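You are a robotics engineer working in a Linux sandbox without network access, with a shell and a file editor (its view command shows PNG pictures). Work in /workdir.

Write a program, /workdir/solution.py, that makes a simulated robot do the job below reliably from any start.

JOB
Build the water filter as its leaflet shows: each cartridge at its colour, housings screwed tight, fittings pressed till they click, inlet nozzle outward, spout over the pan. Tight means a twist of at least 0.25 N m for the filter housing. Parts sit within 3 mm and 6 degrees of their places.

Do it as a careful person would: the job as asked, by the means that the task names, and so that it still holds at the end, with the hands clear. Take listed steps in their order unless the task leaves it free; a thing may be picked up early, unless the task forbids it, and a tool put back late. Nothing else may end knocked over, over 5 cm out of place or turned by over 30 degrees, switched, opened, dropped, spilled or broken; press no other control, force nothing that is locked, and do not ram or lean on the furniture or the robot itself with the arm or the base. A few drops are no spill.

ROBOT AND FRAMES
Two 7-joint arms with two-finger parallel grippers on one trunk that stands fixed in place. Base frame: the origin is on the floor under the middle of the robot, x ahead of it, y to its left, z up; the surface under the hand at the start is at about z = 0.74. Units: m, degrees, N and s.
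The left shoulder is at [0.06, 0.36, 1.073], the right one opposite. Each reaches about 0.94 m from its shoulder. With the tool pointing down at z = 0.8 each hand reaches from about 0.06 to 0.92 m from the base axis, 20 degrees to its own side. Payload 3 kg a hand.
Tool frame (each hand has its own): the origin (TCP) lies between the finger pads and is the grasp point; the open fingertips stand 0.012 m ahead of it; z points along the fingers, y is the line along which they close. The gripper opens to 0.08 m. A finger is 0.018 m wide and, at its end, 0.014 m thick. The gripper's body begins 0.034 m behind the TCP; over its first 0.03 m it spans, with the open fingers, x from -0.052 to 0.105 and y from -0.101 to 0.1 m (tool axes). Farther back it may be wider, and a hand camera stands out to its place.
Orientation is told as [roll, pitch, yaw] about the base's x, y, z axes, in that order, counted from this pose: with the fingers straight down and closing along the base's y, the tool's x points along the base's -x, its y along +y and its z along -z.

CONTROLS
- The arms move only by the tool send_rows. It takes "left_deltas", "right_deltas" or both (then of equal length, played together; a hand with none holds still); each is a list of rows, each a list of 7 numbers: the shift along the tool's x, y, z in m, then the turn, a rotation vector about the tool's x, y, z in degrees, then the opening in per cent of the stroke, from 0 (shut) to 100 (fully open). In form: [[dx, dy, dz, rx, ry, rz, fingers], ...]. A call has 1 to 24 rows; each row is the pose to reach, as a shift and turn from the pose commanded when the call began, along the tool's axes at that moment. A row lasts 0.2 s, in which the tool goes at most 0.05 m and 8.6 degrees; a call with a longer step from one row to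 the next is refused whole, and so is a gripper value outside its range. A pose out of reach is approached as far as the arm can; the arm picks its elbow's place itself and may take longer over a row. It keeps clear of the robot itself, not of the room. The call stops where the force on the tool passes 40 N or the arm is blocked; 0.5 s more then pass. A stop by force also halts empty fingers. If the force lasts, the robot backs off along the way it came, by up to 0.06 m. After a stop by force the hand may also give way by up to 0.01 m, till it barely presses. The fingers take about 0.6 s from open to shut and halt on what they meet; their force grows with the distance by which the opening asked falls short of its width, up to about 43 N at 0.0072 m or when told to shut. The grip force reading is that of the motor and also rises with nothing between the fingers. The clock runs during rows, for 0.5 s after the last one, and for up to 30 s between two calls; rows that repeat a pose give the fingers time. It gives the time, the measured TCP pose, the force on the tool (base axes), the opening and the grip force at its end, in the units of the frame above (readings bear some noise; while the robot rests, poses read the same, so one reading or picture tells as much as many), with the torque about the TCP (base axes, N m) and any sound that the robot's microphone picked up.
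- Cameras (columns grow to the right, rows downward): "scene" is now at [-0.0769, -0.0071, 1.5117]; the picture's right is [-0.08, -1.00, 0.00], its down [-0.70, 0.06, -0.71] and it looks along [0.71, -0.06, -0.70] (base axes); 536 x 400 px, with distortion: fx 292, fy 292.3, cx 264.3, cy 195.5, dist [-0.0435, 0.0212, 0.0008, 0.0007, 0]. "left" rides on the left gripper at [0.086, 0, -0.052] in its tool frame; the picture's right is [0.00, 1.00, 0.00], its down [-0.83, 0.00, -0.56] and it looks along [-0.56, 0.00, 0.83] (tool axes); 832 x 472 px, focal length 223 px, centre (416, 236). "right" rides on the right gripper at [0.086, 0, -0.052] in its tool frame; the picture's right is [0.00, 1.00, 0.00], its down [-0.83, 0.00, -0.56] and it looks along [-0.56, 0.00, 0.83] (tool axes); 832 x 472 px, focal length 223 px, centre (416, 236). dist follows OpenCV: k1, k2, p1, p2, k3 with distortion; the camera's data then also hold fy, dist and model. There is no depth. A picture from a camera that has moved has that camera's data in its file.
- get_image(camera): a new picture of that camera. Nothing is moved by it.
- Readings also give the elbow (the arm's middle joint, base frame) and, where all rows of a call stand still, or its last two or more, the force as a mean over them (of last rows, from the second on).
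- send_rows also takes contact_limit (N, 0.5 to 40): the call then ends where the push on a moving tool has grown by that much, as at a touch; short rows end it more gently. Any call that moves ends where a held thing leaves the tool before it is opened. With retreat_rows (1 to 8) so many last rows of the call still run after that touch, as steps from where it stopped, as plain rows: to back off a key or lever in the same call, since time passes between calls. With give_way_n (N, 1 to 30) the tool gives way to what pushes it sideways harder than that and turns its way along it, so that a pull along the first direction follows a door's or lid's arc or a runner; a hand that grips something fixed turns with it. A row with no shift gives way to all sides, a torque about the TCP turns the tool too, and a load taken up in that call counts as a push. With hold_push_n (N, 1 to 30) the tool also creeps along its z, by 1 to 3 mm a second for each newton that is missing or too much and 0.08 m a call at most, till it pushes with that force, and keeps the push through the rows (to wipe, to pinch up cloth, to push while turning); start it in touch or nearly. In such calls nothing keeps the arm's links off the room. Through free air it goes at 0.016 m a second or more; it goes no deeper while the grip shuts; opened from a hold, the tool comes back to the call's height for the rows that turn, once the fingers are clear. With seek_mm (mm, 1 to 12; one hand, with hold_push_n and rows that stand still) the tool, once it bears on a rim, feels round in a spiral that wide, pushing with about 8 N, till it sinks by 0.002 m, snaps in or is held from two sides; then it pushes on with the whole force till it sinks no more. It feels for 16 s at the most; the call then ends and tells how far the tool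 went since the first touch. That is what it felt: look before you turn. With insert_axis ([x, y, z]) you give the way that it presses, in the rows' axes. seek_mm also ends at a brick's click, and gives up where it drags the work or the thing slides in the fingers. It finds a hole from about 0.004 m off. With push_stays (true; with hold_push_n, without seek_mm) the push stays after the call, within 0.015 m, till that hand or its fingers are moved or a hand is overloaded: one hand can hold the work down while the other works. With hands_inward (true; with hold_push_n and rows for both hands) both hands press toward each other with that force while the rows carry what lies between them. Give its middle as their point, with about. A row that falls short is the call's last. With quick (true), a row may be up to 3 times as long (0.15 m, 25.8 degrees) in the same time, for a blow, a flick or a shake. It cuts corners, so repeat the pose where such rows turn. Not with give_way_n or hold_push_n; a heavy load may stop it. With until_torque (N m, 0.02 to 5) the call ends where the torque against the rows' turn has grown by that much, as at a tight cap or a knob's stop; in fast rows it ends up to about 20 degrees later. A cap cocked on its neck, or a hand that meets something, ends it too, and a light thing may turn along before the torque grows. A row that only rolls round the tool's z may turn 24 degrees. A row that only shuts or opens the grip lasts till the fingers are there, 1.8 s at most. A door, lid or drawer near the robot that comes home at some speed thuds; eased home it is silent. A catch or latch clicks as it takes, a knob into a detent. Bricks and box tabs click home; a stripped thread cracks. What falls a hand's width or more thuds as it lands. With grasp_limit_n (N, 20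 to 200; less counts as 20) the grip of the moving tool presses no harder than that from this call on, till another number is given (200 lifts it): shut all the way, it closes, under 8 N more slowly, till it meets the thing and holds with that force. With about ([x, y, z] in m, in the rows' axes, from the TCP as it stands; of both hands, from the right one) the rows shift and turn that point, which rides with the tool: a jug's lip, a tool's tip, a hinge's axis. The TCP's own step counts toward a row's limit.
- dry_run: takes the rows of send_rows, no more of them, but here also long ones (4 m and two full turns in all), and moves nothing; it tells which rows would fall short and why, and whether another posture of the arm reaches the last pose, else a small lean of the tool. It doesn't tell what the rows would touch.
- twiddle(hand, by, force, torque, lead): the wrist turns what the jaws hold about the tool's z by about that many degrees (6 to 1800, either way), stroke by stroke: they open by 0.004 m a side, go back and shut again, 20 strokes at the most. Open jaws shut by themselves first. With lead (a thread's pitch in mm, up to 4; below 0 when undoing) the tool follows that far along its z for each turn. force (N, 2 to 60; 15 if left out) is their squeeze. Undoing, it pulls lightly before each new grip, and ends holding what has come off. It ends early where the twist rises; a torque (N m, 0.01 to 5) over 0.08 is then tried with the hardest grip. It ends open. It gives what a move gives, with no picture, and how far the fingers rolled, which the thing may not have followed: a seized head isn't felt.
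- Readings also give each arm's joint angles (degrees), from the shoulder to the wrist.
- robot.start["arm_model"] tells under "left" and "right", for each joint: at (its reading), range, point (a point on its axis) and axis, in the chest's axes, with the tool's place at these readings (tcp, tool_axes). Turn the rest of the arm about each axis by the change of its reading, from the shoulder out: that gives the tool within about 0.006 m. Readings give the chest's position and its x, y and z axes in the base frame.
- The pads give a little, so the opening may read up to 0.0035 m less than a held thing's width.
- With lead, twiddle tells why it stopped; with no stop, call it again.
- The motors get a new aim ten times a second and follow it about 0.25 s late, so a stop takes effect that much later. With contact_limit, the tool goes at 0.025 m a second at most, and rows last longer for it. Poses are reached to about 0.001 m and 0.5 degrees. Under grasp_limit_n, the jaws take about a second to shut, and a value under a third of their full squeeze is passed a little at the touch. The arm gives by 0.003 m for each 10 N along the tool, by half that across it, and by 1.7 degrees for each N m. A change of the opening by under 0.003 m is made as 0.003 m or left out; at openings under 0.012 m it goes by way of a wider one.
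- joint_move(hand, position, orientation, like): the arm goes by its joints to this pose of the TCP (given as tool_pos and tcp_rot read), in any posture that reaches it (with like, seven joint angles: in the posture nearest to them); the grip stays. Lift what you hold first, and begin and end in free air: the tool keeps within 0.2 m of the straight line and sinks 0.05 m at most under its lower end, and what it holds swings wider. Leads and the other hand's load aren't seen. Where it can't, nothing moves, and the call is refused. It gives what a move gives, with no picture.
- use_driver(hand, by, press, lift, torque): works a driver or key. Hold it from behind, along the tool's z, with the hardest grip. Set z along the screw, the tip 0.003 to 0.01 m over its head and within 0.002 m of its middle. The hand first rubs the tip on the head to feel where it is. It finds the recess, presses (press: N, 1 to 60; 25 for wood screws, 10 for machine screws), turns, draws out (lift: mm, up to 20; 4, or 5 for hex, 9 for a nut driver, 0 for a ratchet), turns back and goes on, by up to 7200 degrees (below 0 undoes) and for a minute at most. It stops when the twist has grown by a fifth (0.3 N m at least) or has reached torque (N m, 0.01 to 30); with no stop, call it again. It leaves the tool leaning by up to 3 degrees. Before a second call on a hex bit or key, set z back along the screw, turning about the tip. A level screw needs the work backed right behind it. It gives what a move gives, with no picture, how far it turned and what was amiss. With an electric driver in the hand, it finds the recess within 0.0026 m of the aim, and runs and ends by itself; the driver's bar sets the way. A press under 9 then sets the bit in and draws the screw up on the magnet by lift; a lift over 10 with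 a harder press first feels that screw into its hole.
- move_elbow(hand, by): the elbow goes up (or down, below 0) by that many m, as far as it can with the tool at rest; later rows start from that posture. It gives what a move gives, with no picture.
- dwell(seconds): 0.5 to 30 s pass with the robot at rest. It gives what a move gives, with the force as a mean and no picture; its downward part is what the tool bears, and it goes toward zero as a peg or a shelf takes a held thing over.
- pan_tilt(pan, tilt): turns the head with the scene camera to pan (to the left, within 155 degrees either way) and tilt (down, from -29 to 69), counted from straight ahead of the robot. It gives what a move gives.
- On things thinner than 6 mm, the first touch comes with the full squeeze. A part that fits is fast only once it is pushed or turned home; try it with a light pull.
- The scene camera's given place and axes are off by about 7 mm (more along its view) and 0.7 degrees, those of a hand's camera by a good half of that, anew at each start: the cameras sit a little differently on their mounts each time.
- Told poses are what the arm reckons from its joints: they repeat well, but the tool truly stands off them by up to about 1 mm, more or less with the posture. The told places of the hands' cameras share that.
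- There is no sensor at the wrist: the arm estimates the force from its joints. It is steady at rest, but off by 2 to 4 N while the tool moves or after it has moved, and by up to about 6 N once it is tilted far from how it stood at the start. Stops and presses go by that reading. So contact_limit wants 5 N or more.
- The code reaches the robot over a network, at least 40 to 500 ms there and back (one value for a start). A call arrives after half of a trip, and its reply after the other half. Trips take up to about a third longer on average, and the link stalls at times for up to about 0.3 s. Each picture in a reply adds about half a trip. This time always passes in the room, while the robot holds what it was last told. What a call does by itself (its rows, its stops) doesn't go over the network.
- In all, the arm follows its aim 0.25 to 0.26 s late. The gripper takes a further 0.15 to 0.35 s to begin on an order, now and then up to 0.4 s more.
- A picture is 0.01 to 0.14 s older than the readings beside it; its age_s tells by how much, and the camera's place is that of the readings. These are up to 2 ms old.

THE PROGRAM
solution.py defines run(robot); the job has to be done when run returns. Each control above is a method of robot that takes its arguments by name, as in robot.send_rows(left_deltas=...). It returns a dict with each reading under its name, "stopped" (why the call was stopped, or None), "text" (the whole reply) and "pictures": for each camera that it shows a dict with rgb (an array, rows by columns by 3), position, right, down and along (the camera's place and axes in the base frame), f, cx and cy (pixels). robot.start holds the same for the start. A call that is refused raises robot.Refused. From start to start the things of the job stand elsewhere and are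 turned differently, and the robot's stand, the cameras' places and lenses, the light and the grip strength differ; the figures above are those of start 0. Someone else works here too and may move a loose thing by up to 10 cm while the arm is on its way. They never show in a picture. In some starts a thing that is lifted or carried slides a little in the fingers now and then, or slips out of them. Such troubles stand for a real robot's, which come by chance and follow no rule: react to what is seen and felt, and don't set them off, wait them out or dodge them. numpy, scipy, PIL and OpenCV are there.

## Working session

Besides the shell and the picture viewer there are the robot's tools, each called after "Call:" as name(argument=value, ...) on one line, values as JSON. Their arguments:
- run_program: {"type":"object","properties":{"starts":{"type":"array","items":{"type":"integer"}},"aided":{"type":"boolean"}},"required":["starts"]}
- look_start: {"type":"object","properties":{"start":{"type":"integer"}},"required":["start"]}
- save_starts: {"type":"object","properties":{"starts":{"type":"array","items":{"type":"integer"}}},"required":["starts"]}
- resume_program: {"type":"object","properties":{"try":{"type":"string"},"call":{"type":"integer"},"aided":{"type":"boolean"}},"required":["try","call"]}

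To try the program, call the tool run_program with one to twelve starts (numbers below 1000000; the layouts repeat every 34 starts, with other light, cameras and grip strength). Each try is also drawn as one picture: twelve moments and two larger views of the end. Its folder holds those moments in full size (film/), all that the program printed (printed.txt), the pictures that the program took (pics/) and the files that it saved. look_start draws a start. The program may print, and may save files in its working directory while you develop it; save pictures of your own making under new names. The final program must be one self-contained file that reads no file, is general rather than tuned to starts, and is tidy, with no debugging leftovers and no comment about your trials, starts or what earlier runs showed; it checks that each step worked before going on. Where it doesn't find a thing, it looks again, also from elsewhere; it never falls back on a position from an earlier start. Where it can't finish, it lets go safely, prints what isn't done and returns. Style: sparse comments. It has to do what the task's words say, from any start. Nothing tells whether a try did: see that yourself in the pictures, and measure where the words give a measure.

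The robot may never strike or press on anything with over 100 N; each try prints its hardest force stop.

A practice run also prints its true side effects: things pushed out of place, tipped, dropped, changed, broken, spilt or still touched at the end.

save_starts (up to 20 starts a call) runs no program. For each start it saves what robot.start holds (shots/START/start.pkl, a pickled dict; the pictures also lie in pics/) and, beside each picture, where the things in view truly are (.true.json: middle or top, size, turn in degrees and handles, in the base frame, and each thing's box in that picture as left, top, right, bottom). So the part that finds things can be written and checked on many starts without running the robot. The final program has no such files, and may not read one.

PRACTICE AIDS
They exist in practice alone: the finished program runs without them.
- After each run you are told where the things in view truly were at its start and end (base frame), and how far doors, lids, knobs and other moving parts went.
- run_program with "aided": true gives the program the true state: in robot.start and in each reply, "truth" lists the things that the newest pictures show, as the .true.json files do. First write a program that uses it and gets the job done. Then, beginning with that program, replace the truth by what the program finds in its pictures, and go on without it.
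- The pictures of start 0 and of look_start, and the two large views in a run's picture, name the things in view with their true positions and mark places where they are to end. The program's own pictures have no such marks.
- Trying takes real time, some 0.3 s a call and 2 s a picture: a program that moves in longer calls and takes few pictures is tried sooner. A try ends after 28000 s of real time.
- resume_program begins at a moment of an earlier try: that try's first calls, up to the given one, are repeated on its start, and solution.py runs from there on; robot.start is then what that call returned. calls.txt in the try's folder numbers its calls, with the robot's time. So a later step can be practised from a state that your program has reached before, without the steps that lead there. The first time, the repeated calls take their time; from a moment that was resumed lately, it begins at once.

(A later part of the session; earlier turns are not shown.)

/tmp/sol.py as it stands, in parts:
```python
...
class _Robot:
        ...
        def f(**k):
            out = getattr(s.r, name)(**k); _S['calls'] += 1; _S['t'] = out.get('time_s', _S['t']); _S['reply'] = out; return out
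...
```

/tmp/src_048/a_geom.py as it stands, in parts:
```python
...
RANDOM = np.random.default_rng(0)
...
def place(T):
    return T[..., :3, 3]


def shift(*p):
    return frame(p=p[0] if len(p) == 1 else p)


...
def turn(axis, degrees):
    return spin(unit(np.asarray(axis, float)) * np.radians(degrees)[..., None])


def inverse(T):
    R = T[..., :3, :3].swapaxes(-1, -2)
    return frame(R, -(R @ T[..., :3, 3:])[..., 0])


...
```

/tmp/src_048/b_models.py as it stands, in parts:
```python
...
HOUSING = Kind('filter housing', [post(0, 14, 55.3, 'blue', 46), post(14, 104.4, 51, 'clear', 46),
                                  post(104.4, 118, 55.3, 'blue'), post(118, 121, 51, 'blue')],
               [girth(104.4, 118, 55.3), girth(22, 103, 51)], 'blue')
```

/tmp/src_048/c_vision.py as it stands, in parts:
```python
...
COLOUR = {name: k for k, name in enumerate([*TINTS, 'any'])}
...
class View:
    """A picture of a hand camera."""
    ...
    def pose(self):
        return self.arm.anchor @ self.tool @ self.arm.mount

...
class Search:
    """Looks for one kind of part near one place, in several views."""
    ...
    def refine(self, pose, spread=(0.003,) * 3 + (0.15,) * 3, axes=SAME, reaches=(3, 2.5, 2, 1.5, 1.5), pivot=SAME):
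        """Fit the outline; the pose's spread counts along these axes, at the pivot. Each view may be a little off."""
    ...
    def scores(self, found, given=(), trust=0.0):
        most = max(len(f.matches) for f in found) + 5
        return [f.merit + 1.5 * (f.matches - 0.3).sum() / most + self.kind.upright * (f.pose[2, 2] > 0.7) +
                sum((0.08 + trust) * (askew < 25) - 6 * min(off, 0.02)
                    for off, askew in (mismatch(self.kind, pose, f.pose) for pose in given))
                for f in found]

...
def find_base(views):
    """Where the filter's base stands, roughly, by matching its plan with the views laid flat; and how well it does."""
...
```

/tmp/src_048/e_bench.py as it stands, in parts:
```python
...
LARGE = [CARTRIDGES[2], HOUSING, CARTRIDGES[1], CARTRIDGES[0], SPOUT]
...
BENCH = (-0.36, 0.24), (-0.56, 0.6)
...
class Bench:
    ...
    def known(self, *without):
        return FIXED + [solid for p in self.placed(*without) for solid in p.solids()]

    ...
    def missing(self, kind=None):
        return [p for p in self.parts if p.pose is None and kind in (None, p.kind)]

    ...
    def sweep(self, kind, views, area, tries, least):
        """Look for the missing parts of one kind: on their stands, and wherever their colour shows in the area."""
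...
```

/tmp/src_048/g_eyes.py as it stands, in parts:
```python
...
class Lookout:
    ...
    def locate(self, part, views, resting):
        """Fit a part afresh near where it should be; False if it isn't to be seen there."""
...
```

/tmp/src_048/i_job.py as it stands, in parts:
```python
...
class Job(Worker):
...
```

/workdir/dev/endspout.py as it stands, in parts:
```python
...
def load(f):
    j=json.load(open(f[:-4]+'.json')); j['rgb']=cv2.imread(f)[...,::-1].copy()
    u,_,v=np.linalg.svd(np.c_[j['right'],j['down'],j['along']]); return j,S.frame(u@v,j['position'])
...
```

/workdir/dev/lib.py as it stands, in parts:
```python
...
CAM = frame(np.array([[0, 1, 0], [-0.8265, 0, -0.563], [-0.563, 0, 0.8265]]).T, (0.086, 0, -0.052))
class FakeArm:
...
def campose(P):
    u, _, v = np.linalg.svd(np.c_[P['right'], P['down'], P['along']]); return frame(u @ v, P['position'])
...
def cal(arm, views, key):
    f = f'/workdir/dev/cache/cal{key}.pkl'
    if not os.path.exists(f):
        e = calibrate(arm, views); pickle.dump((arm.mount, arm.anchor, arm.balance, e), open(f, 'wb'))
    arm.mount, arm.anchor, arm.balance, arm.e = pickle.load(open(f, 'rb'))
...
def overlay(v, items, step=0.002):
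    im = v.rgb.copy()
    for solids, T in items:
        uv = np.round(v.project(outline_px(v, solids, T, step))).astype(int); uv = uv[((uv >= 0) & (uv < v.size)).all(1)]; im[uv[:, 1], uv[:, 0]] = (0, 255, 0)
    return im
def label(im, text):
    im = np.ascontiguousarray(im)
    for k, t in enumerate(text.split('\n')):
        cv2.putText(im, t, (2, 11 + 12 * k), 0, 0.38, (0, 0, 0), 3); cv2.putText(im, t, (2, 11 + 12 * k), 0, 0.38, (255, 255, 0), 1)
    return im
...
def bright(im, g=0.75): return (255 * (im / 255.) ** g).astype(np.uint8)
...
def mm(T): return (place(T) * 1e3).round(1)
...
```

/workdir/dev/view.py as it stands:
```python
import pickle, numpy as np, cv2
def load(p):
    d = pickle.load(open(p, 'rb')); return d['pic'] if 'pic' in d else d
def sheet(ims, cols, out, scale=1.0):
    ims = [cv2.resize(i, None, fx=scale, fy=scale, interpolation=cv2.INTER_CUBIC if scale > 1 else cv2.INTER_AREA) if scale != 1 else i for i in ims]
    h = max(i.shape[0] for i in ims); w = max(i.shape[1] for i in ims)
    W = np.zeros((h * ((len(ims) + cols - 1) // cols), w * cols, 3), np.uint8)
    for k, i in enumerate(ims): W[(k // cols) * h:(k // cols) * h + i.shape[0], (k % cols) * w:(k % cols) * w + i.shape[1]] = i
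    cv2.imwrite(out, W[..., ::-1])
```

```bash
cd /workdir && ls runs/048_start262/pics | head -30; cat runs/048_start262/pics/$(ls runs/048_start262/pics | grep json | sed -n 5p); head -20 runs/048_start262/calls.txt | cut -c1-150; cat runs/048_start262/printed.txt | head -20; echo; cat runs/048_start267/printed.txt; sed -n 1,120p src/d_arm.py
```

```text
000_left.json
000_left.png
000_right.json
000_right.png
000_scene.json
000_scene.png
006_left.json
006_left.png
009_left.json
009_left.png
013_left.json
013_left.png
018_left.json
018_left.png
021_left.json
021_left.png
032_right.json
032_right.png
035_right.json
035_right.png
039_right.json
039_right.png
044_right.json
044_right.png
047_right.json
047_right.png
056_left.json
056_left.png
060_left.json
060_left.png
{"position": [0.6042, 0.2388, 1.0217], "right": [0.8657, 0.5006, 0.0012], "down": [0.413, -0.7156, 0.5633], "along": [0.2829, -0.4872, -0.8262], "f": 223.4, "cx": 416.0, "cy": 236.0, "age_s": 0.034}1 4.0 s joint_move
2 4.8 s send_rows
3 6.7 s joint_move
4 7.8 s dwell
5 7.8 s get_image
6 10.3 s joint_move
7 11.3 s dwell
8 11.4 s get_image
9 13.3 s joint_move
10 14.3 s dwell
11 14.4 s get_image
12 16.9 s joint_move
13 19.2 s joint_move
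14 20.3 s dwell
15 20.3 s get_image
16 21.7 s joint_move
17 22.8 s dwell
18 22.8 s get_image
19 26.4 s send_rows
20 28.8 s joint_move
Trying again: the tap valve isn't where it was
Trying again: the filter housing has met something above its seat
Trying again: the filter housing can't be got at
Trying again: the filter housing can't be got at
Trying again: the filter housing can't be got at
Trying again: the filter housing can't be got at
Trying again: the filter housing can't be got at
Trying again: the filter housing can't be got at
Trying again: the filter housing can't be got at
Trying again: the filter housing can't be got at
Trying again: the filter housing can't be got at
Trying again: the filter housing can't be got at
Trying again: the filter housing can't be got at
Trying again: the filter housing can't be got at
Trying again: the filter housing can't be got at
Trying again: the filter housing can't be got at
Trying again: the filter housing can't be got at
Trying again: the filter housing can't be got at
Trying again: the filter housing can't be got at
Trying again: the filter housing can't be got at

Trying again: the filter housing has met something above its seat


# The arms.

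DOWN = frame(np.diag([-1.0, 1.0, -1.0]))
EASY = np.radians([0, 20, 0, 100, 0, 60, -45])
REST = np.array([0.3, 0.36, 1.15])
PALM_CLOUD = Cloud(PALM, 0.01)
PALM_CORNERS = PALM_CLOUD.points[np.unique((PALM_CLOUD.points @ DIRECTIONS[::4].T).argmax(0))]
FINGER_CLOUD = Cloud(fingers(0)[4:], 0.004)


class Trouble(Exception):
    """A step didn't go as it should."""


class Refusal(Trouble):
    """The robot wouldn't take a call."""


def hand_clearance(poses, gaps, obstacles, cap=0.02):
    """Room round the hand at each pose; its body counts as 2 mm thicker than it is."""
    room = PALM_CLOUD.clearance(poses, obstacles, cap + 0.002) - 0.002
    free = room > min(cap, 0) - 0.002
    out = np.broadcast_to(shift(np.multiply.outer(gaps, Y / 2)), poses.shape)[free]
    sides = np.array([poses[free] @ out, poses[free] @ turn(Z, 180) @ out])
    room[free] = np.minimum(room[free], FINGER_CLOUD.clearance(sides, obstacles, cap).reshape(2, -1).min(0))
    return room


class Arm:
    """One arm.

    Its anchor turns the poses it tells into the frame of the filter's base, and its datum is that anchor as calibrated.
    Its mount is the camera's pose on the tool.
    """

    def __init__(self, robot, side):
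        self.robot, self.side, self.sign = robot, side, 1 if side == 'left' else -1
        model, picture = robot.start['arm_model'][side], robot.start['pictures'][side]
        chest = frame(np.array(robot.start['chest axes']).T, robot.start['chest position'])
        self.zero, self.limits = np.radians(model['at']), np.radians(model['range']).T
        self.limits[0, 3] = np.radians(30)
        self.pivots, self.axes = apply(chest, model['point']), unit(np.array(model['axis']) @ chest[:3, :3].T)
        self.tool = chest @ frame(np.array(model['tool_axes']).T, model['tcp'])
        self.read(robot.start)
        u, _, v = np.linalg.svd(np.c_[picture['right'], picture['down'], picture['along']])
        self.anchor = self.datum = SAME
        self.mount, self.balance = inverse(self.told) @ frame(u @ v, picture['position']), np.ones(3)
        self.aim, self.opening, self.load, self.width, self.clicks = self.told, self.gap, None, 0.0, 0

    @property
    def pose(self):
        return self.anchor @ self.told

    def read(self, reply):
        get = lambda name: np.array(reply[f'{self.side}_{name}'])
        self.told = frame(Rotation.from_euler('xyz', get('tcp_rot'), degrees=True).as_matrix(), get('tool_pos')) @ DOWN
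        self.gap, self.q = float(get('finger_gap')), np.radians(get('joint angles'))
        self.stopped, self.text = reply['stopped'], reply['text']

    def chain(self, q):
        """Tool poses, and each joint's pivot and axis, for rows of joint angles."""
        T, pivots, axes = self.anchor, [], []
        for pivot, axis, change in zip(self.pivots, self.axes, (q - self.zero).T):
            K = np.cross(np.eye(3), axis)
            R = np.eye(3) + np.sin(change)[:, None, None] * K + (1 - np.cos(change))[:, None, None] * (K @ K)
            T = T @ frame(R, pivot - R @ pivot)
            pivots.append(T[:, :3, :3] @ pivot + place(T))
            axes.append(T[:, :3, :3] @ axis)
        return T @ self.tool, np.stack(pivots, 1), np.stack(axes, 1)

    def strain(self, q, easy=EASY):
        """How awkward postures are, and the slope of that."""
        weight = np.array([0.15, 0.1, 0.4, 0.1, 0.1, 0.1, 0.02])
        over = q - np.clip(q, self.limits[0] + 0.45, self.limits[1] - 0.45)
        return (weight * (q - easy) ** 2 + 6 * over ** 2).sum(-1), 2 * weight * (q - easy) + 12 * over

    def converge(self, goals, q, easy=None):
        """Joint angles for the goals, going on from q and drawn toward an easy posture; NaN where there are none."""
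        q, free = np.array(np.broadcast_to(q, (len(goals), 7))), np.ones(7)
        limits = np.minimum(q, self.limits[0] + 0.1), np.maximum(q, self.limits[1] - 0.1)
        for k in range(15 if easy is None else 40):
            tool, pivots, axes = self.chain(q)
            error = np.c_[place(goals) - place(tool), 0.3 * rotvec(goals @ inverse(tool))]
            J = np.concatenate([np.cross(axes, place(tool)[:, None] - pivots), 0.3 * axes], 2) * free[..., None]
            pull = -0.25 * self.strain(q, easy)[1] if k < 30 and easy is not None else 0 * q
            rest = error - (pull[:, None] @ J)[:, 0]
            step = pull + (J @ np.linalg.solve(J.swapaxes(1, 2) @ J + 2e-4 * np.eye(6), rest[..., None]))[..., 0]
            wanted = q + step / np.maximum(1, abs(step).max(1, keepdims=True) / 0.35)
            q = np.clip(wanted, *limits)
            free = q == wanted
        return np.where(norm(error)[:, None] < 0.001, q, np.nan)

    def balls(self, q):
        """Middles and radii of balls that cover the forearm and the wrist."""
        _, pivots, axes = self.chain(q)
        wrist, (forearm, across, down) = pivots[:, 5], -self.sign * axes[:, 4:].swapaxes(0, 1)
        wrist = wrist + across * ((pivots[:, 6] - wrist) * across).sum(1, keepdims=True)
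        head = pivots[:, 6] + down * ((wrist - pivots[:, 6]) * down).sum(1, keepdims=True)
        balls = [(pivots[:, 3], 0.11), *[(head + down * t, 0.047) for t in (-0.04, 0, 0.03)],
                 ((head + wrist) / 2, 0.052),
                 *[(wrist + across * t, 0.054) for t in (-0.015, 0.02, 0.055, 0.085)],
                 *[(wrist - forearm * t + across * side, r) for t, side, r in
                   ((0.05, 0.083, 0.05), (0.1, 0.075, 0.048), (0.15, 0.055, 0.05),
                    (0.2, 0.015, 0.064), (0.25, 0, 0.064), (0.31, 0, 0.07))]]
        return np.stack([middle for middle, _ in balls], 1), np.array([radius for _, radius in balls])

    def link_clearance(self, q, obstacles):
        middles, radii = self.balls(q)
        return (distance(obstacles, middles) - radii).min(1)

    def elbow_room(self, q):
        """How far the hand and the forearm keep from the upright column in which the other arm is parked."""
        middles, radii = self.balls(q)
        middles = np.concatenate([middles, place(self.chain(q)[0] @ shift(0, 0, -0.08))[:, None]], 1)
        column = apply(self.anchor, REST * (1, -self.sign, 1))
        return (norm((middles - column)[..., :2]) - np.r_[radii, 0.11]).min(1) - 0.16

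    def postures(self, goals, obstacles):
```

```bash
cd /workdir && cat >> dev/lib.py <<'E'
import json
def picview(run, name, arm, gap=0.08):
    P = json.load(open(f'/workdir/runs/{run}/pics/{name}.json')); P['rgb'] = cv2.imread(f'/workdir/runs/{run}/pics/{name}.png')[..., ::-1].copy()
    arm.told, arm.gap = campose(P) @ inverse(CAM), gap
    v = View(arm, P); v.n = name; return v
def picnames(run): return [os.path.basename(f)[:-4] for f in sorted(glob.glob(f'/workdir/runs/{run}/pics/*.png')) if 'scene' not in f and not os.path.basename(f).startswith('000')]
def picsurvey(run):
    arms = {s: FakeArm(s) for s in ('left', 'right')}; names = picnames(run)[:10]; views = []
    base = find_base([picview(run, f'000_{s}', a) for s, a in arms.items()])[0]
    for s, a in arms.items():
        a.anchor = inverse(base); own = [picview(run, n, a) for n in names if s in n]; cal(a, own, f'p{run}{s}'); views += own
    return arms, views
E
cat > dev/h6.py <<'E'
from lib import *
for run in sys.argv[1:]:
    arms,views=picsurvey(run); b=Bench()
    for kinds,tries,least in ((LARGE,1,0.55),(LARGE,2,0.48)):
        for kind in kinds:
            if b.missing(kind): b.sweep(kind,views,BENCH,tries,least)
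    print(run,[round(a.e,2) for a in arms.values()],[(mm(p.pose),p.pose[:3,2].round(2),round(float(p.trust),2)) for p in b.parts if p.kind is HOUSING and p.pose is not None],flush=True)
    pickle.dump([(p.pose,p.trust) for p in b.parts],open(f'/workdir/dev/cache/stock{run}.pkl','wb'))
E
(dev/py dev/h6.py 048_start262 > /tmp/a.txt 2>&1 & dev/py dev/h6.py 048_start267 > /tmp/b.txt 2>&1; wait); cat /tmp/a.txt /tmp/b.txt
```

```text
048_start262 [np.float64(0.73), np.float64(0.72)] [(array([214.7, 169.6, 767.6]), array([-0.15,  0.99, -0.  ]), 0.3), (array([132.9, 390.4, 776.6]), array([-0.98, -0.22,  0.  ]), 0.3), (array([102.2, 290.7, 776.5]), array([-0.06,  1.  ,  0.  ]), 0.08)]
048_start267 [np.float64(0.62), np.float64(0.7)] [(array([137. , 189.4, 809.5]), array([-0.,  0.,  1.]), 0.3), (array([175.1, 286.4, 776.6]), array([-0.35,  0.94,  0.  ]), 0.11), (array([120. , 389.6, 776.6]), array([-0.96, -0.29,  0.  ]), 0.14)]
```

```bash
cd /workdir && cat > dev/h7.py <<'E'
from lib import *
run='048_start262'
arms,views=picsurvey(run); b=Bench()
for p,(T,t) in zip(b.parts,pickle.load(open(f'/workdir/dev/cache/stock{run}.pkl','rb'))): p.pose,p.trust=T,t
names=[n for n in picnames(run) if 905<int(n[:3])<935]; print(names)
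ims=[]
for n in names[:4]:
    v=picview(run,n,copy.copy(arms[n[4:]]))
    ims.append(label(bright(overlay(v,[(HOUSING.seen,p.pose) for p in b.parts if p.kind is HOUSING],0.004)),n))
im=np.vstack([np.hstack(ims[:2]),np.hstack(ims[2:])]); cv2.imwrite('/workdir/dev/o.png',im[...,::-1])
E
dev/py dev/h7.py
```

```text
['907_left', '911_left', '914_left', '922_left', '929_left']
```

View /workdir/dev/o.png

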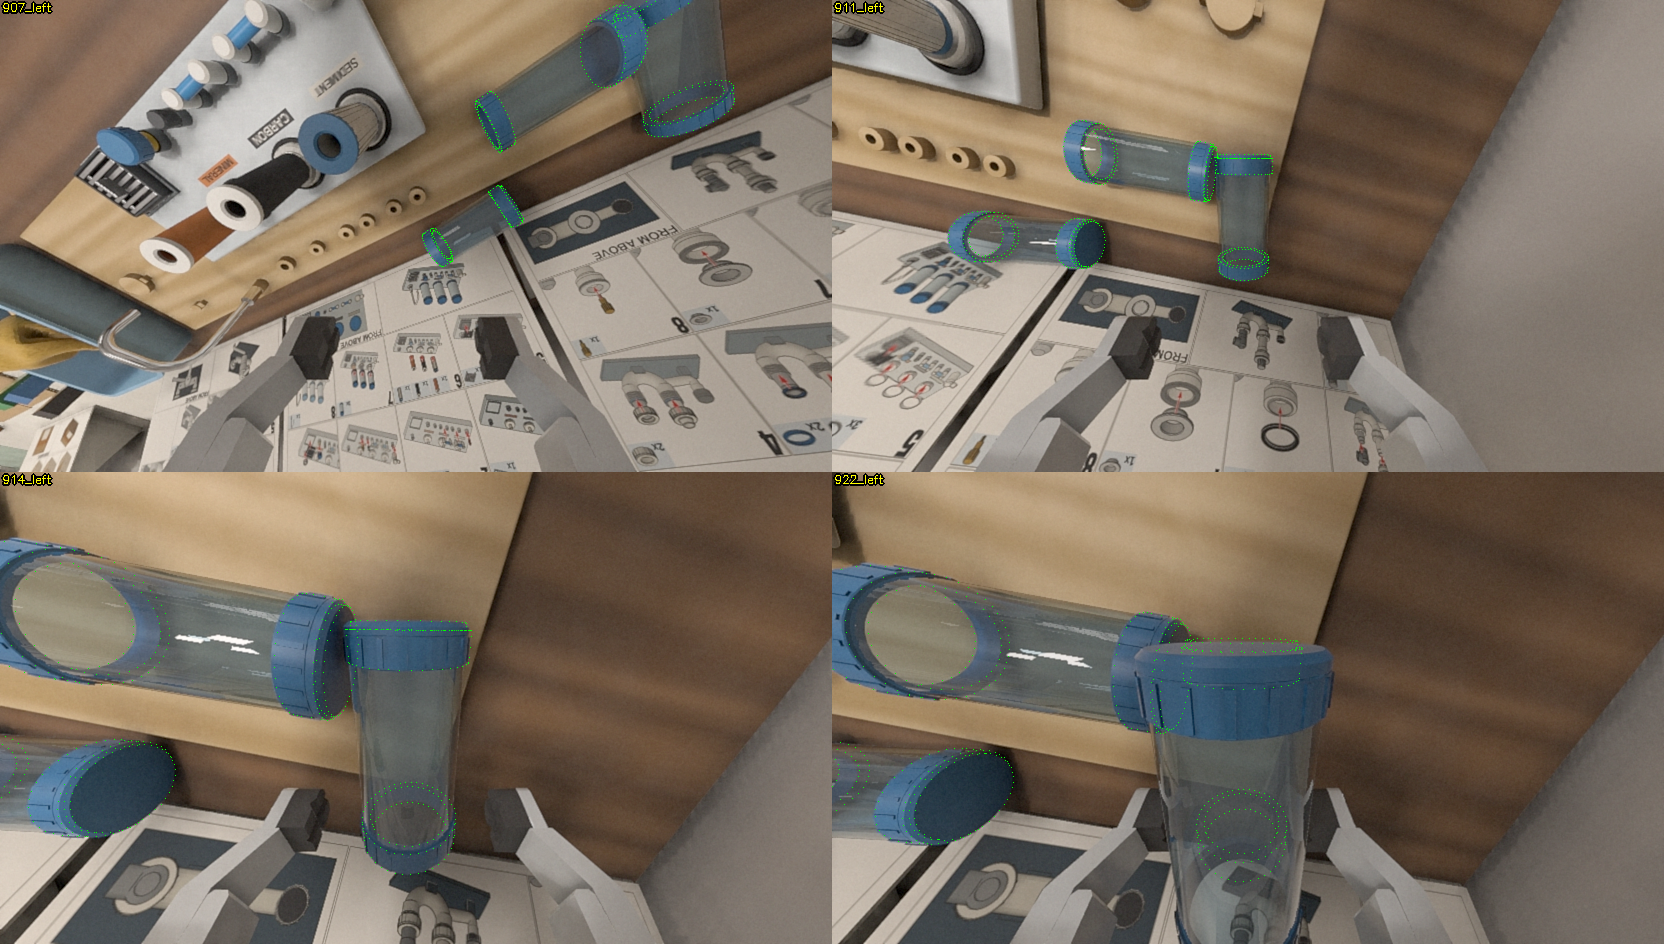

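```bash
cd /workdir && cat > dev/h8.py <<'E'
from lib import *
run='048_start262'
arms,views=picsurvey(run)
if sys.argv[1]=='0':
  for seed in range(6):
    RANDOM.bit_generator.state=np.random.default_rng(seed+1).bit_generator.state
    b=Bench()
    for kind in LARGE[:2]: b.sweep(kind,views,BENCH,1,0.55)
    print([(mm(p.pose),p.pose[:3,2].round(2),round(float(p.trust),2)) for p in b.parts if p.kind is HOUSING and p.pose is not None],flush=True)
else:
    job=Job.__new__(Job); b=job.bench=Bench()
    stock=pickle.load(open(f'/workdir/dev/cache/stock{run}.pkl','rb'))
    for p,(T,t) in zip(b.parts,stock): p.pose,p.trust=(T if p.kind is HOUSING else None),t
    vs=[picview(run,n,copy.copy(arms['left'])) for n in ('911_left','914_left')]
    p=b.parts[2]; T=p.pose
    S=Search(HOUSING,vs,b.known(p),place(T),0.02)
    fs=[S.refine(T)]+[S.refine(T@turn(X,180)@shift(0,0,d)) for d in (0,-0.002,0.002)]
    print([f'm{f.merit:.2f} e{f.edges:.2f} n{len(f.matches)} f{f.fill:.2f} {mm(f.pose)}' for f in fs]); print(np.array(S.scores(fs)))
    for trust in (0,0.1,0.2,0.3):
        p.pose,p.trust=T@turn(X,180),trust
        print(trust,job.locate(p,vs,True),mm(p.pose),p.pose[:3,2].round(2),p.trust)
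    cv2.imwrite('/workdir/dev/o.png',np.hstack([bright(cv2.imread(f'/workdir/runs/{run}/pics/{n}.png')) for n in picnames(run) if 925<int(n[:3])<950][:2]))
E
(dev/py dev/h8.py 0 > /tmp/a.txt 2>&1 & dev/py dev/h8.py 1 > /tmp/b.txt 2>&1; wait); cat /tmp/a.txt /tmp/b.txt
```

```text
[(array([214.7, 169.6, 767.6]), array([-0.15,  0.99, -0.  ]), 0.3), (array([132.8, 390.5, 776.6]), array([-0.98, -0.22,  0.  ]), 0.23), (array([102.2, 290.7, 776.6]), array([-0.06,  1.  ,  0.  ]), 0.09)]
[(array([214.7, 169.6, 767.9]), array([-0.15,  0.99, -0.  ]), 0.3), (array([132.9, 390.5, 776.6]), array([-0.98, -0.22,  0.  ]), 0.28), (array([102.3, 290.7, 776.5]), array([-0.06,  1.  ,  0.  ]), 0.11)]
[(array([214.7, 169.6, 768. ]), array([-0.15,  0.99, -0.  ]), 0.3), (array([132.8, 390.4, 776.6]), array([-0.98, -0.22,  0.  ]), 0.25), (array([102.2, 290.7, 776.6]), array([-0.06,  1.  ,  0.  ]), 0.13)]
[(array([214.7, 169.6, 767.9]), array([-0.15,  0.99, -0.  ]), 0.3), (array([132.9, 390.4, 776.7]), array([-0.98, -0.22,  0.  ]), 0.22), (array([102.3, 290.7, 776.5]), array([-0.06,  1.  ,  0.  ]), 0.08)]
[(array([214.6, 169.6, 768. ]), array([-0.15,  0.99, -0.  ]), 0.3), (array([132.9, 390.4, 776.7]), array([-0.98, -0.22,  0.  ]), 0.22), (array([102.2, 290.7, 776.6]), array([-0.06,  1.  ,  0.  ]), 0.14)]
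[(array([214.7, 169.6, 767.8]), array([-0.15,  0.99, -0.  ]), 0.3), (array([132.9, 390.4, 776.6]), array([-0.98, -0.22,  0.  ]), 0.3), (array([102.2, 290.7, 776.6]), array([-0.06,  1.  ,  0.  ]), 0.12)]
['m0.75 e0.51 n1278 f0.83 [132.4 389.6 777.6]', 'm0.77 e0.49 n662 f0.65 [133.9 390.2 776.6]', 'm0.75 e0.36 n643 f0.63 [133.2 389.6 777. ]', 'm0.80 e0.58 n916 f0.65 [134.  389.9 777.9]']
[1.064 0.918 0.801 1.108]
0 True [135.2 390.2 776.6] [ 0.98  0.22 -0.  ] 0.24962996788569913
0.1 True [135.1 390.2 776.6] [ 0.98  0.22 -0.  ] 0.2219870969548594
0.2 True [135.2 390.2 776.5] [ 0.98  0.22 -0.  ] 0.3
0.3 True [135.2 390.2 776.5] [ 0.98  0.22 -0.  ] 0.3
```

View /workdir/dev/o.png

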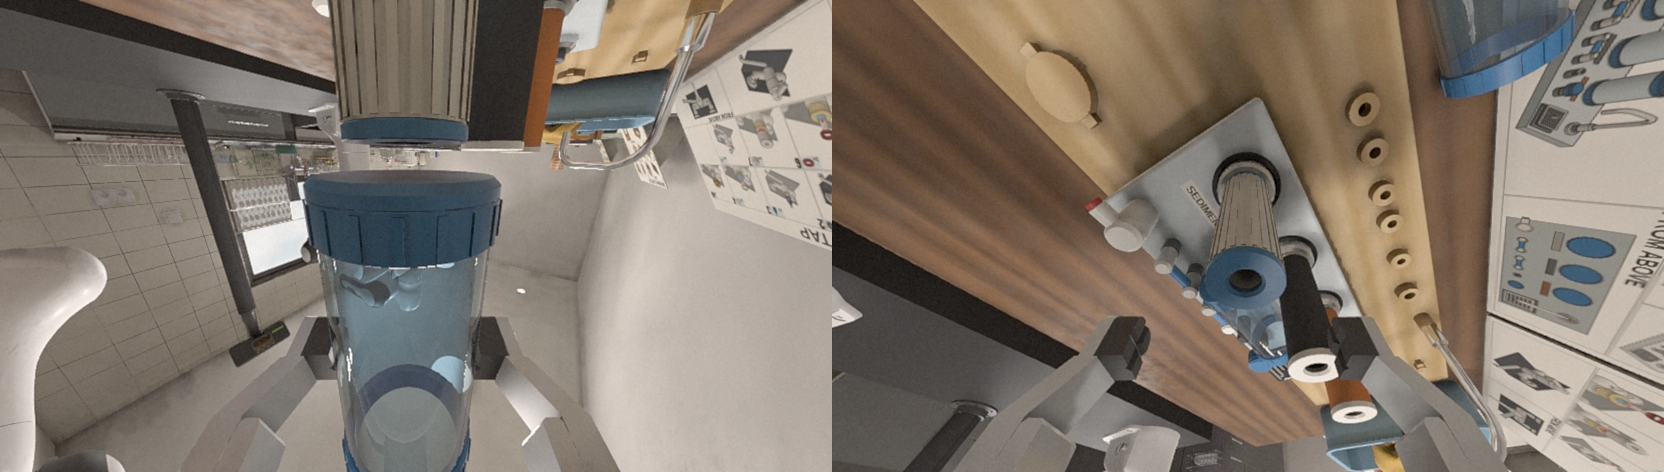

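```bash
cd /workdir && cat > dev/h9.py <<'E'
from lib import *
res=sum((pickle.load(open(f'/workdir/dev/cache/ends{k}.pkl','rb')) for k in (0,1)),[])
res=[r for r in res if not(r['run']=='046_start258' and r['k']==3 and r['n']<166)]
B=COLOUR['blue']
for e,en in enumerate(('cap','mouth')):
  for lo,hi in ((0.3,0.5),(0.5,0.6),(0.6,0.7),(0.7,0.8),(0.8,0.86),(0.86,0.9),(0.9,0.94),(0.94,1.01)):
        W=[r['ends'][e]['t'][r['ends'][e]['behind']!=B] for r in res if r['ends'][e]['facing'] and lo<=r['ends'][e]['cos']<hi]
        W=[w for w in W if len(w)>=5]
        if W:
            m=np.array([np.median(w[:,0]) for w in W])
            print(en,lo,hi,len(W),'warm',np.percentile(m,[0,2,10,50,90,98,100]).round(2))
E
dev/py dev/h9.py; sed -n 120,314p src/d_arm.py
```

```text
cap 0.3 0.5 124 warm [-1.02 -0.98 -0.93 -0.59 -0.35  0.29  1.31]
cap 0.5 0.6 228 warm [-1.07 -1.03 -0.96 -0.72 -0.54 -0.4  -0.01]
cap 0.6 0.7 283 warm [-1.08 -1.04 -0.98 -0.75 -0.59 -0.44  1.3 ]
cap 0.7 0.8 177 warm [-1.09 -1.02 -0.95 -0.82 -0.55 -0.43 -0.37]
cap 0.8 0.86 150 warm [-1.04 -0.99 -0.93 -0.76 -0.49 -0.41 -0.38]
cap 0.86 0.9 41 warm [-0.97 -0.96 -0.95 -0.75 -0.56 -0.54 -0.53]
cap 0.9 0.94 40 warm [-0.94 -0.94 -0.92 -0.86 -0.64 -0.58 -0.54]
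cap 0.94 1.01 112 warm [-0.97 -0.92 -0.89 -0.64 -0.36 -0.33 -0.33]
mouth 0.3 0.5 52 warm [-0.08 -0.07 -0.03  0.11  0.2   0.25  0.26]
mouth 0.5 0.6 57 warm [-0.07 -0.07  0.01  0.13  0.19  0.22  0.22]
mouth 0.6 0.7 71 warm [-0.09 -0.06 -0.01  0.17  0.23  0.89  1.36]
mouth 0.7 0.8 58 warm [-0.07 -0.05  0.1   0.16  0.24  0.3   1.18]
mouth 0.8 0.86 37 warm [-0.12 -0.12 -0.08  0.1   0.18  0.21  0.22]
mouth 0.86 0.9 16 warm [-0.18 -0.17 -0.16 -0.02  0.13  0.85  1.16]
mouth 0.9 0.94 18 warm [-0.47 -0.44 -0.31 -0.2   0.01  0.43  0.64]
mouth 0.94 1.01 5 warm [-0.24 -0.23 -0.21 -0.1   0.4   0.44  0.45]
    def postures(self, goals, obstacles):
        """The easiest posture for each goal and its cost, which is infinite where there is none."""
        seeds = np.radians([[0, 20, 0, 100, j5, 60, j7]
                            for j5, j7 in ((0, -45), (60, -160), (-60, 70), (60, 70), (-60, -160))])
        best, least, left = np.zeros((len(goals), 7)), np.full(len(goals), np.inf), np.arange(len(goals))
        for elbow in (0, -1, 1):
            easy = EASY + np.eye(7)[2] * elbow
            q = self.converge(np.repeat(goals[left], len(seeds), 0), np.tile(seeds, (len(left), 1)), easy)
            found, q = np.isfinite(q[:, 0]), np.nan_to_num(q)
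            room = np.minimum(self.link_clearance(q, obstacles), self.elbow_room(q))
            cost = np.where(found & (room > 0.003), self.strain(q)[0] + np.clip(1 - room / 0.02, 0, 1), np.inf)
            k = cost.reshape(len(left), -1).argmin(1) + np.arange(len(left)) * len(seeds)
            best[left], least[left] = q[k], cost[k]
            left = left[np.isinf(cost[k]) & found.reshape(len(left), -1).any(1)]
            if not len(left):
                break
        return best, least + self.crossing(goals)

    def spare_reach(self, goals):
        """How much farther the wrist could go than each goal needs at the least."""
        tool, pivots, _ = (x[0] for x in self.chain((self.limits[0] + 0.1)[None]))
        wrist, shoulder = apply(inverse(tool), pivots[5]), apply(inverse(goals), pivots[:1])[:, 0]
        needed = np.hypot(norm(shoulder[:, :2]) - norm(wrist[:2]), shoulder[:, 2] - wrist[2])
        return norm(pivots[5] - pivots[0]) - needed

    def crossing(self, goals):
        """The cost of reaching across the chest."""
        x, y, _ = place(inverse(self.anchor) @ goals).T
        return 4 * (np.maximum(-self.sign * y - 0.05, 0) / 0.15 * np.clip((0.62 - x) / 0.2, 0, 1)) ** 2

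    def clearance(self, poses, obstacles, cap=0.02):
        room = hand_clearance(poses, max(self.gap, self.opening), obstacles, cap)
        if self.load:
            room = np.minimum(room, self.load.kind.cloud.clearance(poses @ self.load.pose, obstacles, cap))
        return room

    def call(self, control, aim=None, **arguments):
        """Use a control and keep track of the commanded pose, of clicks and of the load; True if the arm got there."""
        try:
            self.read(getattr(self.robot, control)(**arguments))
        except self.robot.Refused as refusal:
            raise Refusal(f'{control} was refused: {refusal}')
        arrived = not self.stopped and 'out of reach' not in self.text
        self.aim = aim if arrived and aim is not None else self.told
        heard = ' '.join(line for line in self.text.splitlines() if line.startswith('heard'))
        self.clicks += heard.count('snap') + heard.count('click') - heard.count('pop')
        if self.load and ('left the tool' in (self.stopped or '') or self.gap < self.width / 2):
            part = self.let_go()
            part.lose()
            raise Trouble(f'the {part.kind.name} slipped out of the fingers')
        return arrived

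    def hold(self, part, pose):
        self.load, self.width, part.pose, part.held = part, self.gap, pose, True

    def let_go(self):
        part, self.load = self.load, None
        part.pose, part.held = self.pose @ part.pose, False
        return part

    def slide(self, goal, step=0.02, **options):
        """Go straight to the goal, by that far a row; True if nothing stopped the arm."""
        start, goal = self.aim, inverse(self.anchor) @ goal
        n = int(max(norm(place(goal) - place(start)) / step, norm(rotvec(goal @ inverse(start))) / 0.1)) + 1
        for poses in np.array_split(between(start, goal, np.arange(1, n + 1) / n), (n + 23) // 24):
            steps = inverse(self.aim) @ poses
            rows = np.c_[place(steps), np.degrees(rotvec(steps)), np.full(len(steps), min(100, self.opening / 0.0008))]
            if not self.call('send_rows', poses[-1], **{self.side + '_deltas': rows.tolist()}, **options):
                return False
        return True

    def glide(self, goal, obstacles):
        """Go straight to the goal: briskly in free air, and feeling for a touch where room is short."""
        poses = between(self.pose, goal, np.linspace(0, 1, int(norm(place(goal) - place(self.pose)) / 0.004) + 2))
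        tight = ndimage.maximum_filter1d(self.clearance(poses, obstacles, 0.006) < 0.005, 3)[1:]
        for k in np.flatnonzero(np.r_[tight[1:] != tight[:-1], True]):
            if not self.slide(poses[k + 1], **({'step': 0.003, 'contact_limit': 9} if tight[k] else {})):
                raise Trouble(f'the arm was stopped on its way: {self.stopped}')

    def lower(self, goal, force):
        """Go down toward the goal, and past it, till the push reaches the force; how far above the goal that is."""
        end = lifted(goal, -0.005 - force * 0.00035)
        self.slide(end, max(0.0008, norm(place(end) - place(self.anchor @ self.aim)) / 23.5), contact_limit=force)
        return self.pose[2, 3] - goal[2, 3]

    def grip(self, opening):
        self.opening = opening
        self.slide(self.anchor @ self.aim)

    def look(self):
        self.call('dwell', self.aim, seconds=0.5)
        return View(self, self.robot.get_image(camera=self.side)['pictures'][self.side])

    def way_out(self, pose, obstacles):
        """The way up from a pose that has the most room, per unit of height, and how high it stays free."""
        rises = np.arange(0, 0.3, 0.008)
        ways = np.array([(0, 0, 1), (-0.4, 0, 1), (-1, 0, 1), (0, 0.5, 1), (0, -0.5, 1), (-0.7, 1, 1), (-0.7, -1, 1),
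                         (0.4, 0, 1)])
        rooms = []
        for way in ways:
            rooms.append(self.clearance(shift(np.outer(rises, way)) @ pose, obstacles, 0.008))
            if rooms[-1].min() >= min(0.006, rooms[-1][0] - 0.001) and rooms[-1][-1] > 0.005:
                return way, np.inf
        k = np.argmax([room[1:].min() for room in rooms])
        tight = rooms[k] < min(0.0005, rooms[k][0] - 0.001)
        return ways[k], pose[2, 3] + rises[tight][0] - 0.008 if tight.any() else np.inf

    def route(self, goal, q, obstacles, least):
        """Poses and postures that lead to the goal through free air, above the least height but no higher than need be.

        The first and the last leg are straight; the joints turn evenly in those between.
        """
        ends, postures = np.array([self.pose, goal]), np.array([self.q, q])
        ways, ceilings = (np.array(x) for x in zip(*[self.way_out(end, obstacles) for end in ends]))
        tight = min(0.008, self.link_clearance(postures, obstacles).min() - 0.005)
        heights = sorted([0, *np.arange(0.8, 1.07, 0.02), 1.1, 1.15], key=lambda h: (h < least, abs(h - least)))
        detours = itertools.product((0.1, 0.2, 0.3), (0.96, 1.02, 1.08, 1.15))
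        for back, height in [*((0, h) for h in heights), *detours]:
            raised = shift(ways * np.maximum(np.minimum(height, ceilings) - ends[:, 2, 3], 0)[:, None]) @ ends
            over = self.converge(raised, postures)
            if np.isnan(over).any():
                raised = shift(-0.4 * np.maximum(raised[:, 2, 3] - ends[:, 2, 3], 0)[:, None] * X) @ raised
                over = self.converge(raised, postures)
                legs = np.vstack([between(a, b, np.linspace(0.1, 1, 20)) for a, b in zip(ends, raised)])
                if np.isnan(over).any() or self.clearance(legs, obstacles).min() < 0.004:
                    continue
            drawn = self.converge(shift(-np.clip(raised[:, 0, 3] + 0.2, 0, back)[:, None] * X) @ raised, over)
            stops = np.array([over[0], *drawn[np.isfinite(drawn[:, 0]) & (back > 0)], over[1]])
            path = np.vstack([np.linspace(a, b, int(abs(b - a).max() / 0.025) + 2) for a, b in zip(stops, stops[1:])])
            poses = self.chain(path)[0]
            near = norm(place(poses)[:, None] - place(raised)) + 0.1 * norm(rotvec(poses[:, None] @ inverse(raised)))
            if self.link_clearance(path, obstacles).min() > tight and \
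                    (self.clearance(poses, obstacles) >= np.minimum(0.004 + 0.3 * near.min(1), 0.014)).all():
                return raised, stops
        return None, None

    def rise(self, obstacles, height=0.93):
        way, ceiling = self.way_out(self.pose, obstacles)
        if min(height, ceiling) > self.pose[2, 3] + 0.002:
            self.glide(shift(way * (min(height, ceiling) - self.pose[2, 3])) @ self.pose, obstacles)

    def escape(self, obstacles):
        """Rise; where that seems to be barred or is stopped, feel for a way up. Then draw away from the other arm."""
        with contextlib.suppress(Trouble):
            self.rise(obstacles)
        for way in (Z, unit(Z - self.pose[:3, 2]), unit(Z - X), Z):
            if self.pose[2, 3] < 0.9:
                self.slide(shift(way * min(0.92 - self.pose[2, 3], 0.2)) @ self.pose, 0.005, contact_limit=7)
        if self.elbow_room(self.q[None])[0] < 0.02:
            self.glide(shift(0, 0.12 * self.sign, 0) @ self.pose, obstacles)

    def fly(self, goal, q, obstacles, least=0.0):
        """Go to the place from which a straight leg leads down to the goal; False if there is no way."""
        for height in (least, 0.98, 1.1):
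            raised, stops = self.route(goal, q, obstacles, height)
            if raised is None:
                break
            with contextlib.suppress(Refusal):
                self.follow(raised, stops, obstacles)
                return True
        return False

    def follow(self, raised, stops, obstacles):
        if norm(place(raised[0]) - place(self.pose)) > 0.002:
            self.glide(raised[0], obstacles)
        path = [p for a, b in zip(stops, stops[1:]) if abs(b - a).max() > 0.02
                for p in np.linspace(a, b, int(abs(b - a).max() / 1.2) + 2)[1:]] or stops[-1:]
        for pose, like in zip([*self.chain(np.array(path))[0][:-1], raised[1]], path):
            told = inverse(self.anchor) @ pose
            orientation = Rotation.from_matrix((told @ DOWN)[:3, :3]).as_euler('xyz', degrees=True)
            if not self.call('joint_move', told, hand=self.side, position=place(told).tolist(),
                             orientation=orientation.tolist(), like=np.degrees(like).tolist()):
                raise Trouble(f'the arm was stopped on its way: {self.stopped}')

    def reach(self, goals, costs, obstacles, height=0.0):
        """Go to that height above the cheapest of the goals that the arm can get to; which one that is."""
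        ranked = np.argsort(costs)[:min(480, np.isfinite(costs).sum())]
        for order in (ranked[k:k + 60] for k in range(0, len(ranked), 60)):
            q, strain = self.postures(goals[order], obstacles)
            q = self.converge(lifted(goals[order], height), q)
            totals = costs[order] + 0.5 * strain + 0.1 * abs(q - self.q).max(1)
            totals[np.isnan(totals)] = np.inf
            for k in np.argsort(totals)[:min(3, np.isfinite(totals).sum())]:
                goal = lifted(goals[order[k]], height)
                if self.fly(goal, q[k], obstacles):
                    if norm(place(goal) - place(self.pose)) > 0.002:
                        self.glide(goal, obstacles)
                    return order[k]
        raise Trouble('the place is out of reach')

    def solids(self):
        """The arm, roughly, as an obstacle for the other one."""
        pivots = self.chain(self.q[None])[1][0] * 1e3
        joints = [pivots[0], pivots[3], pivots[5], pivots[6]]
        return moved(self.pose, PALM + fingers(self.gap)) + [rod(a, b, 150, 'any') for a, b in zip(joints, joints[1:])]
```

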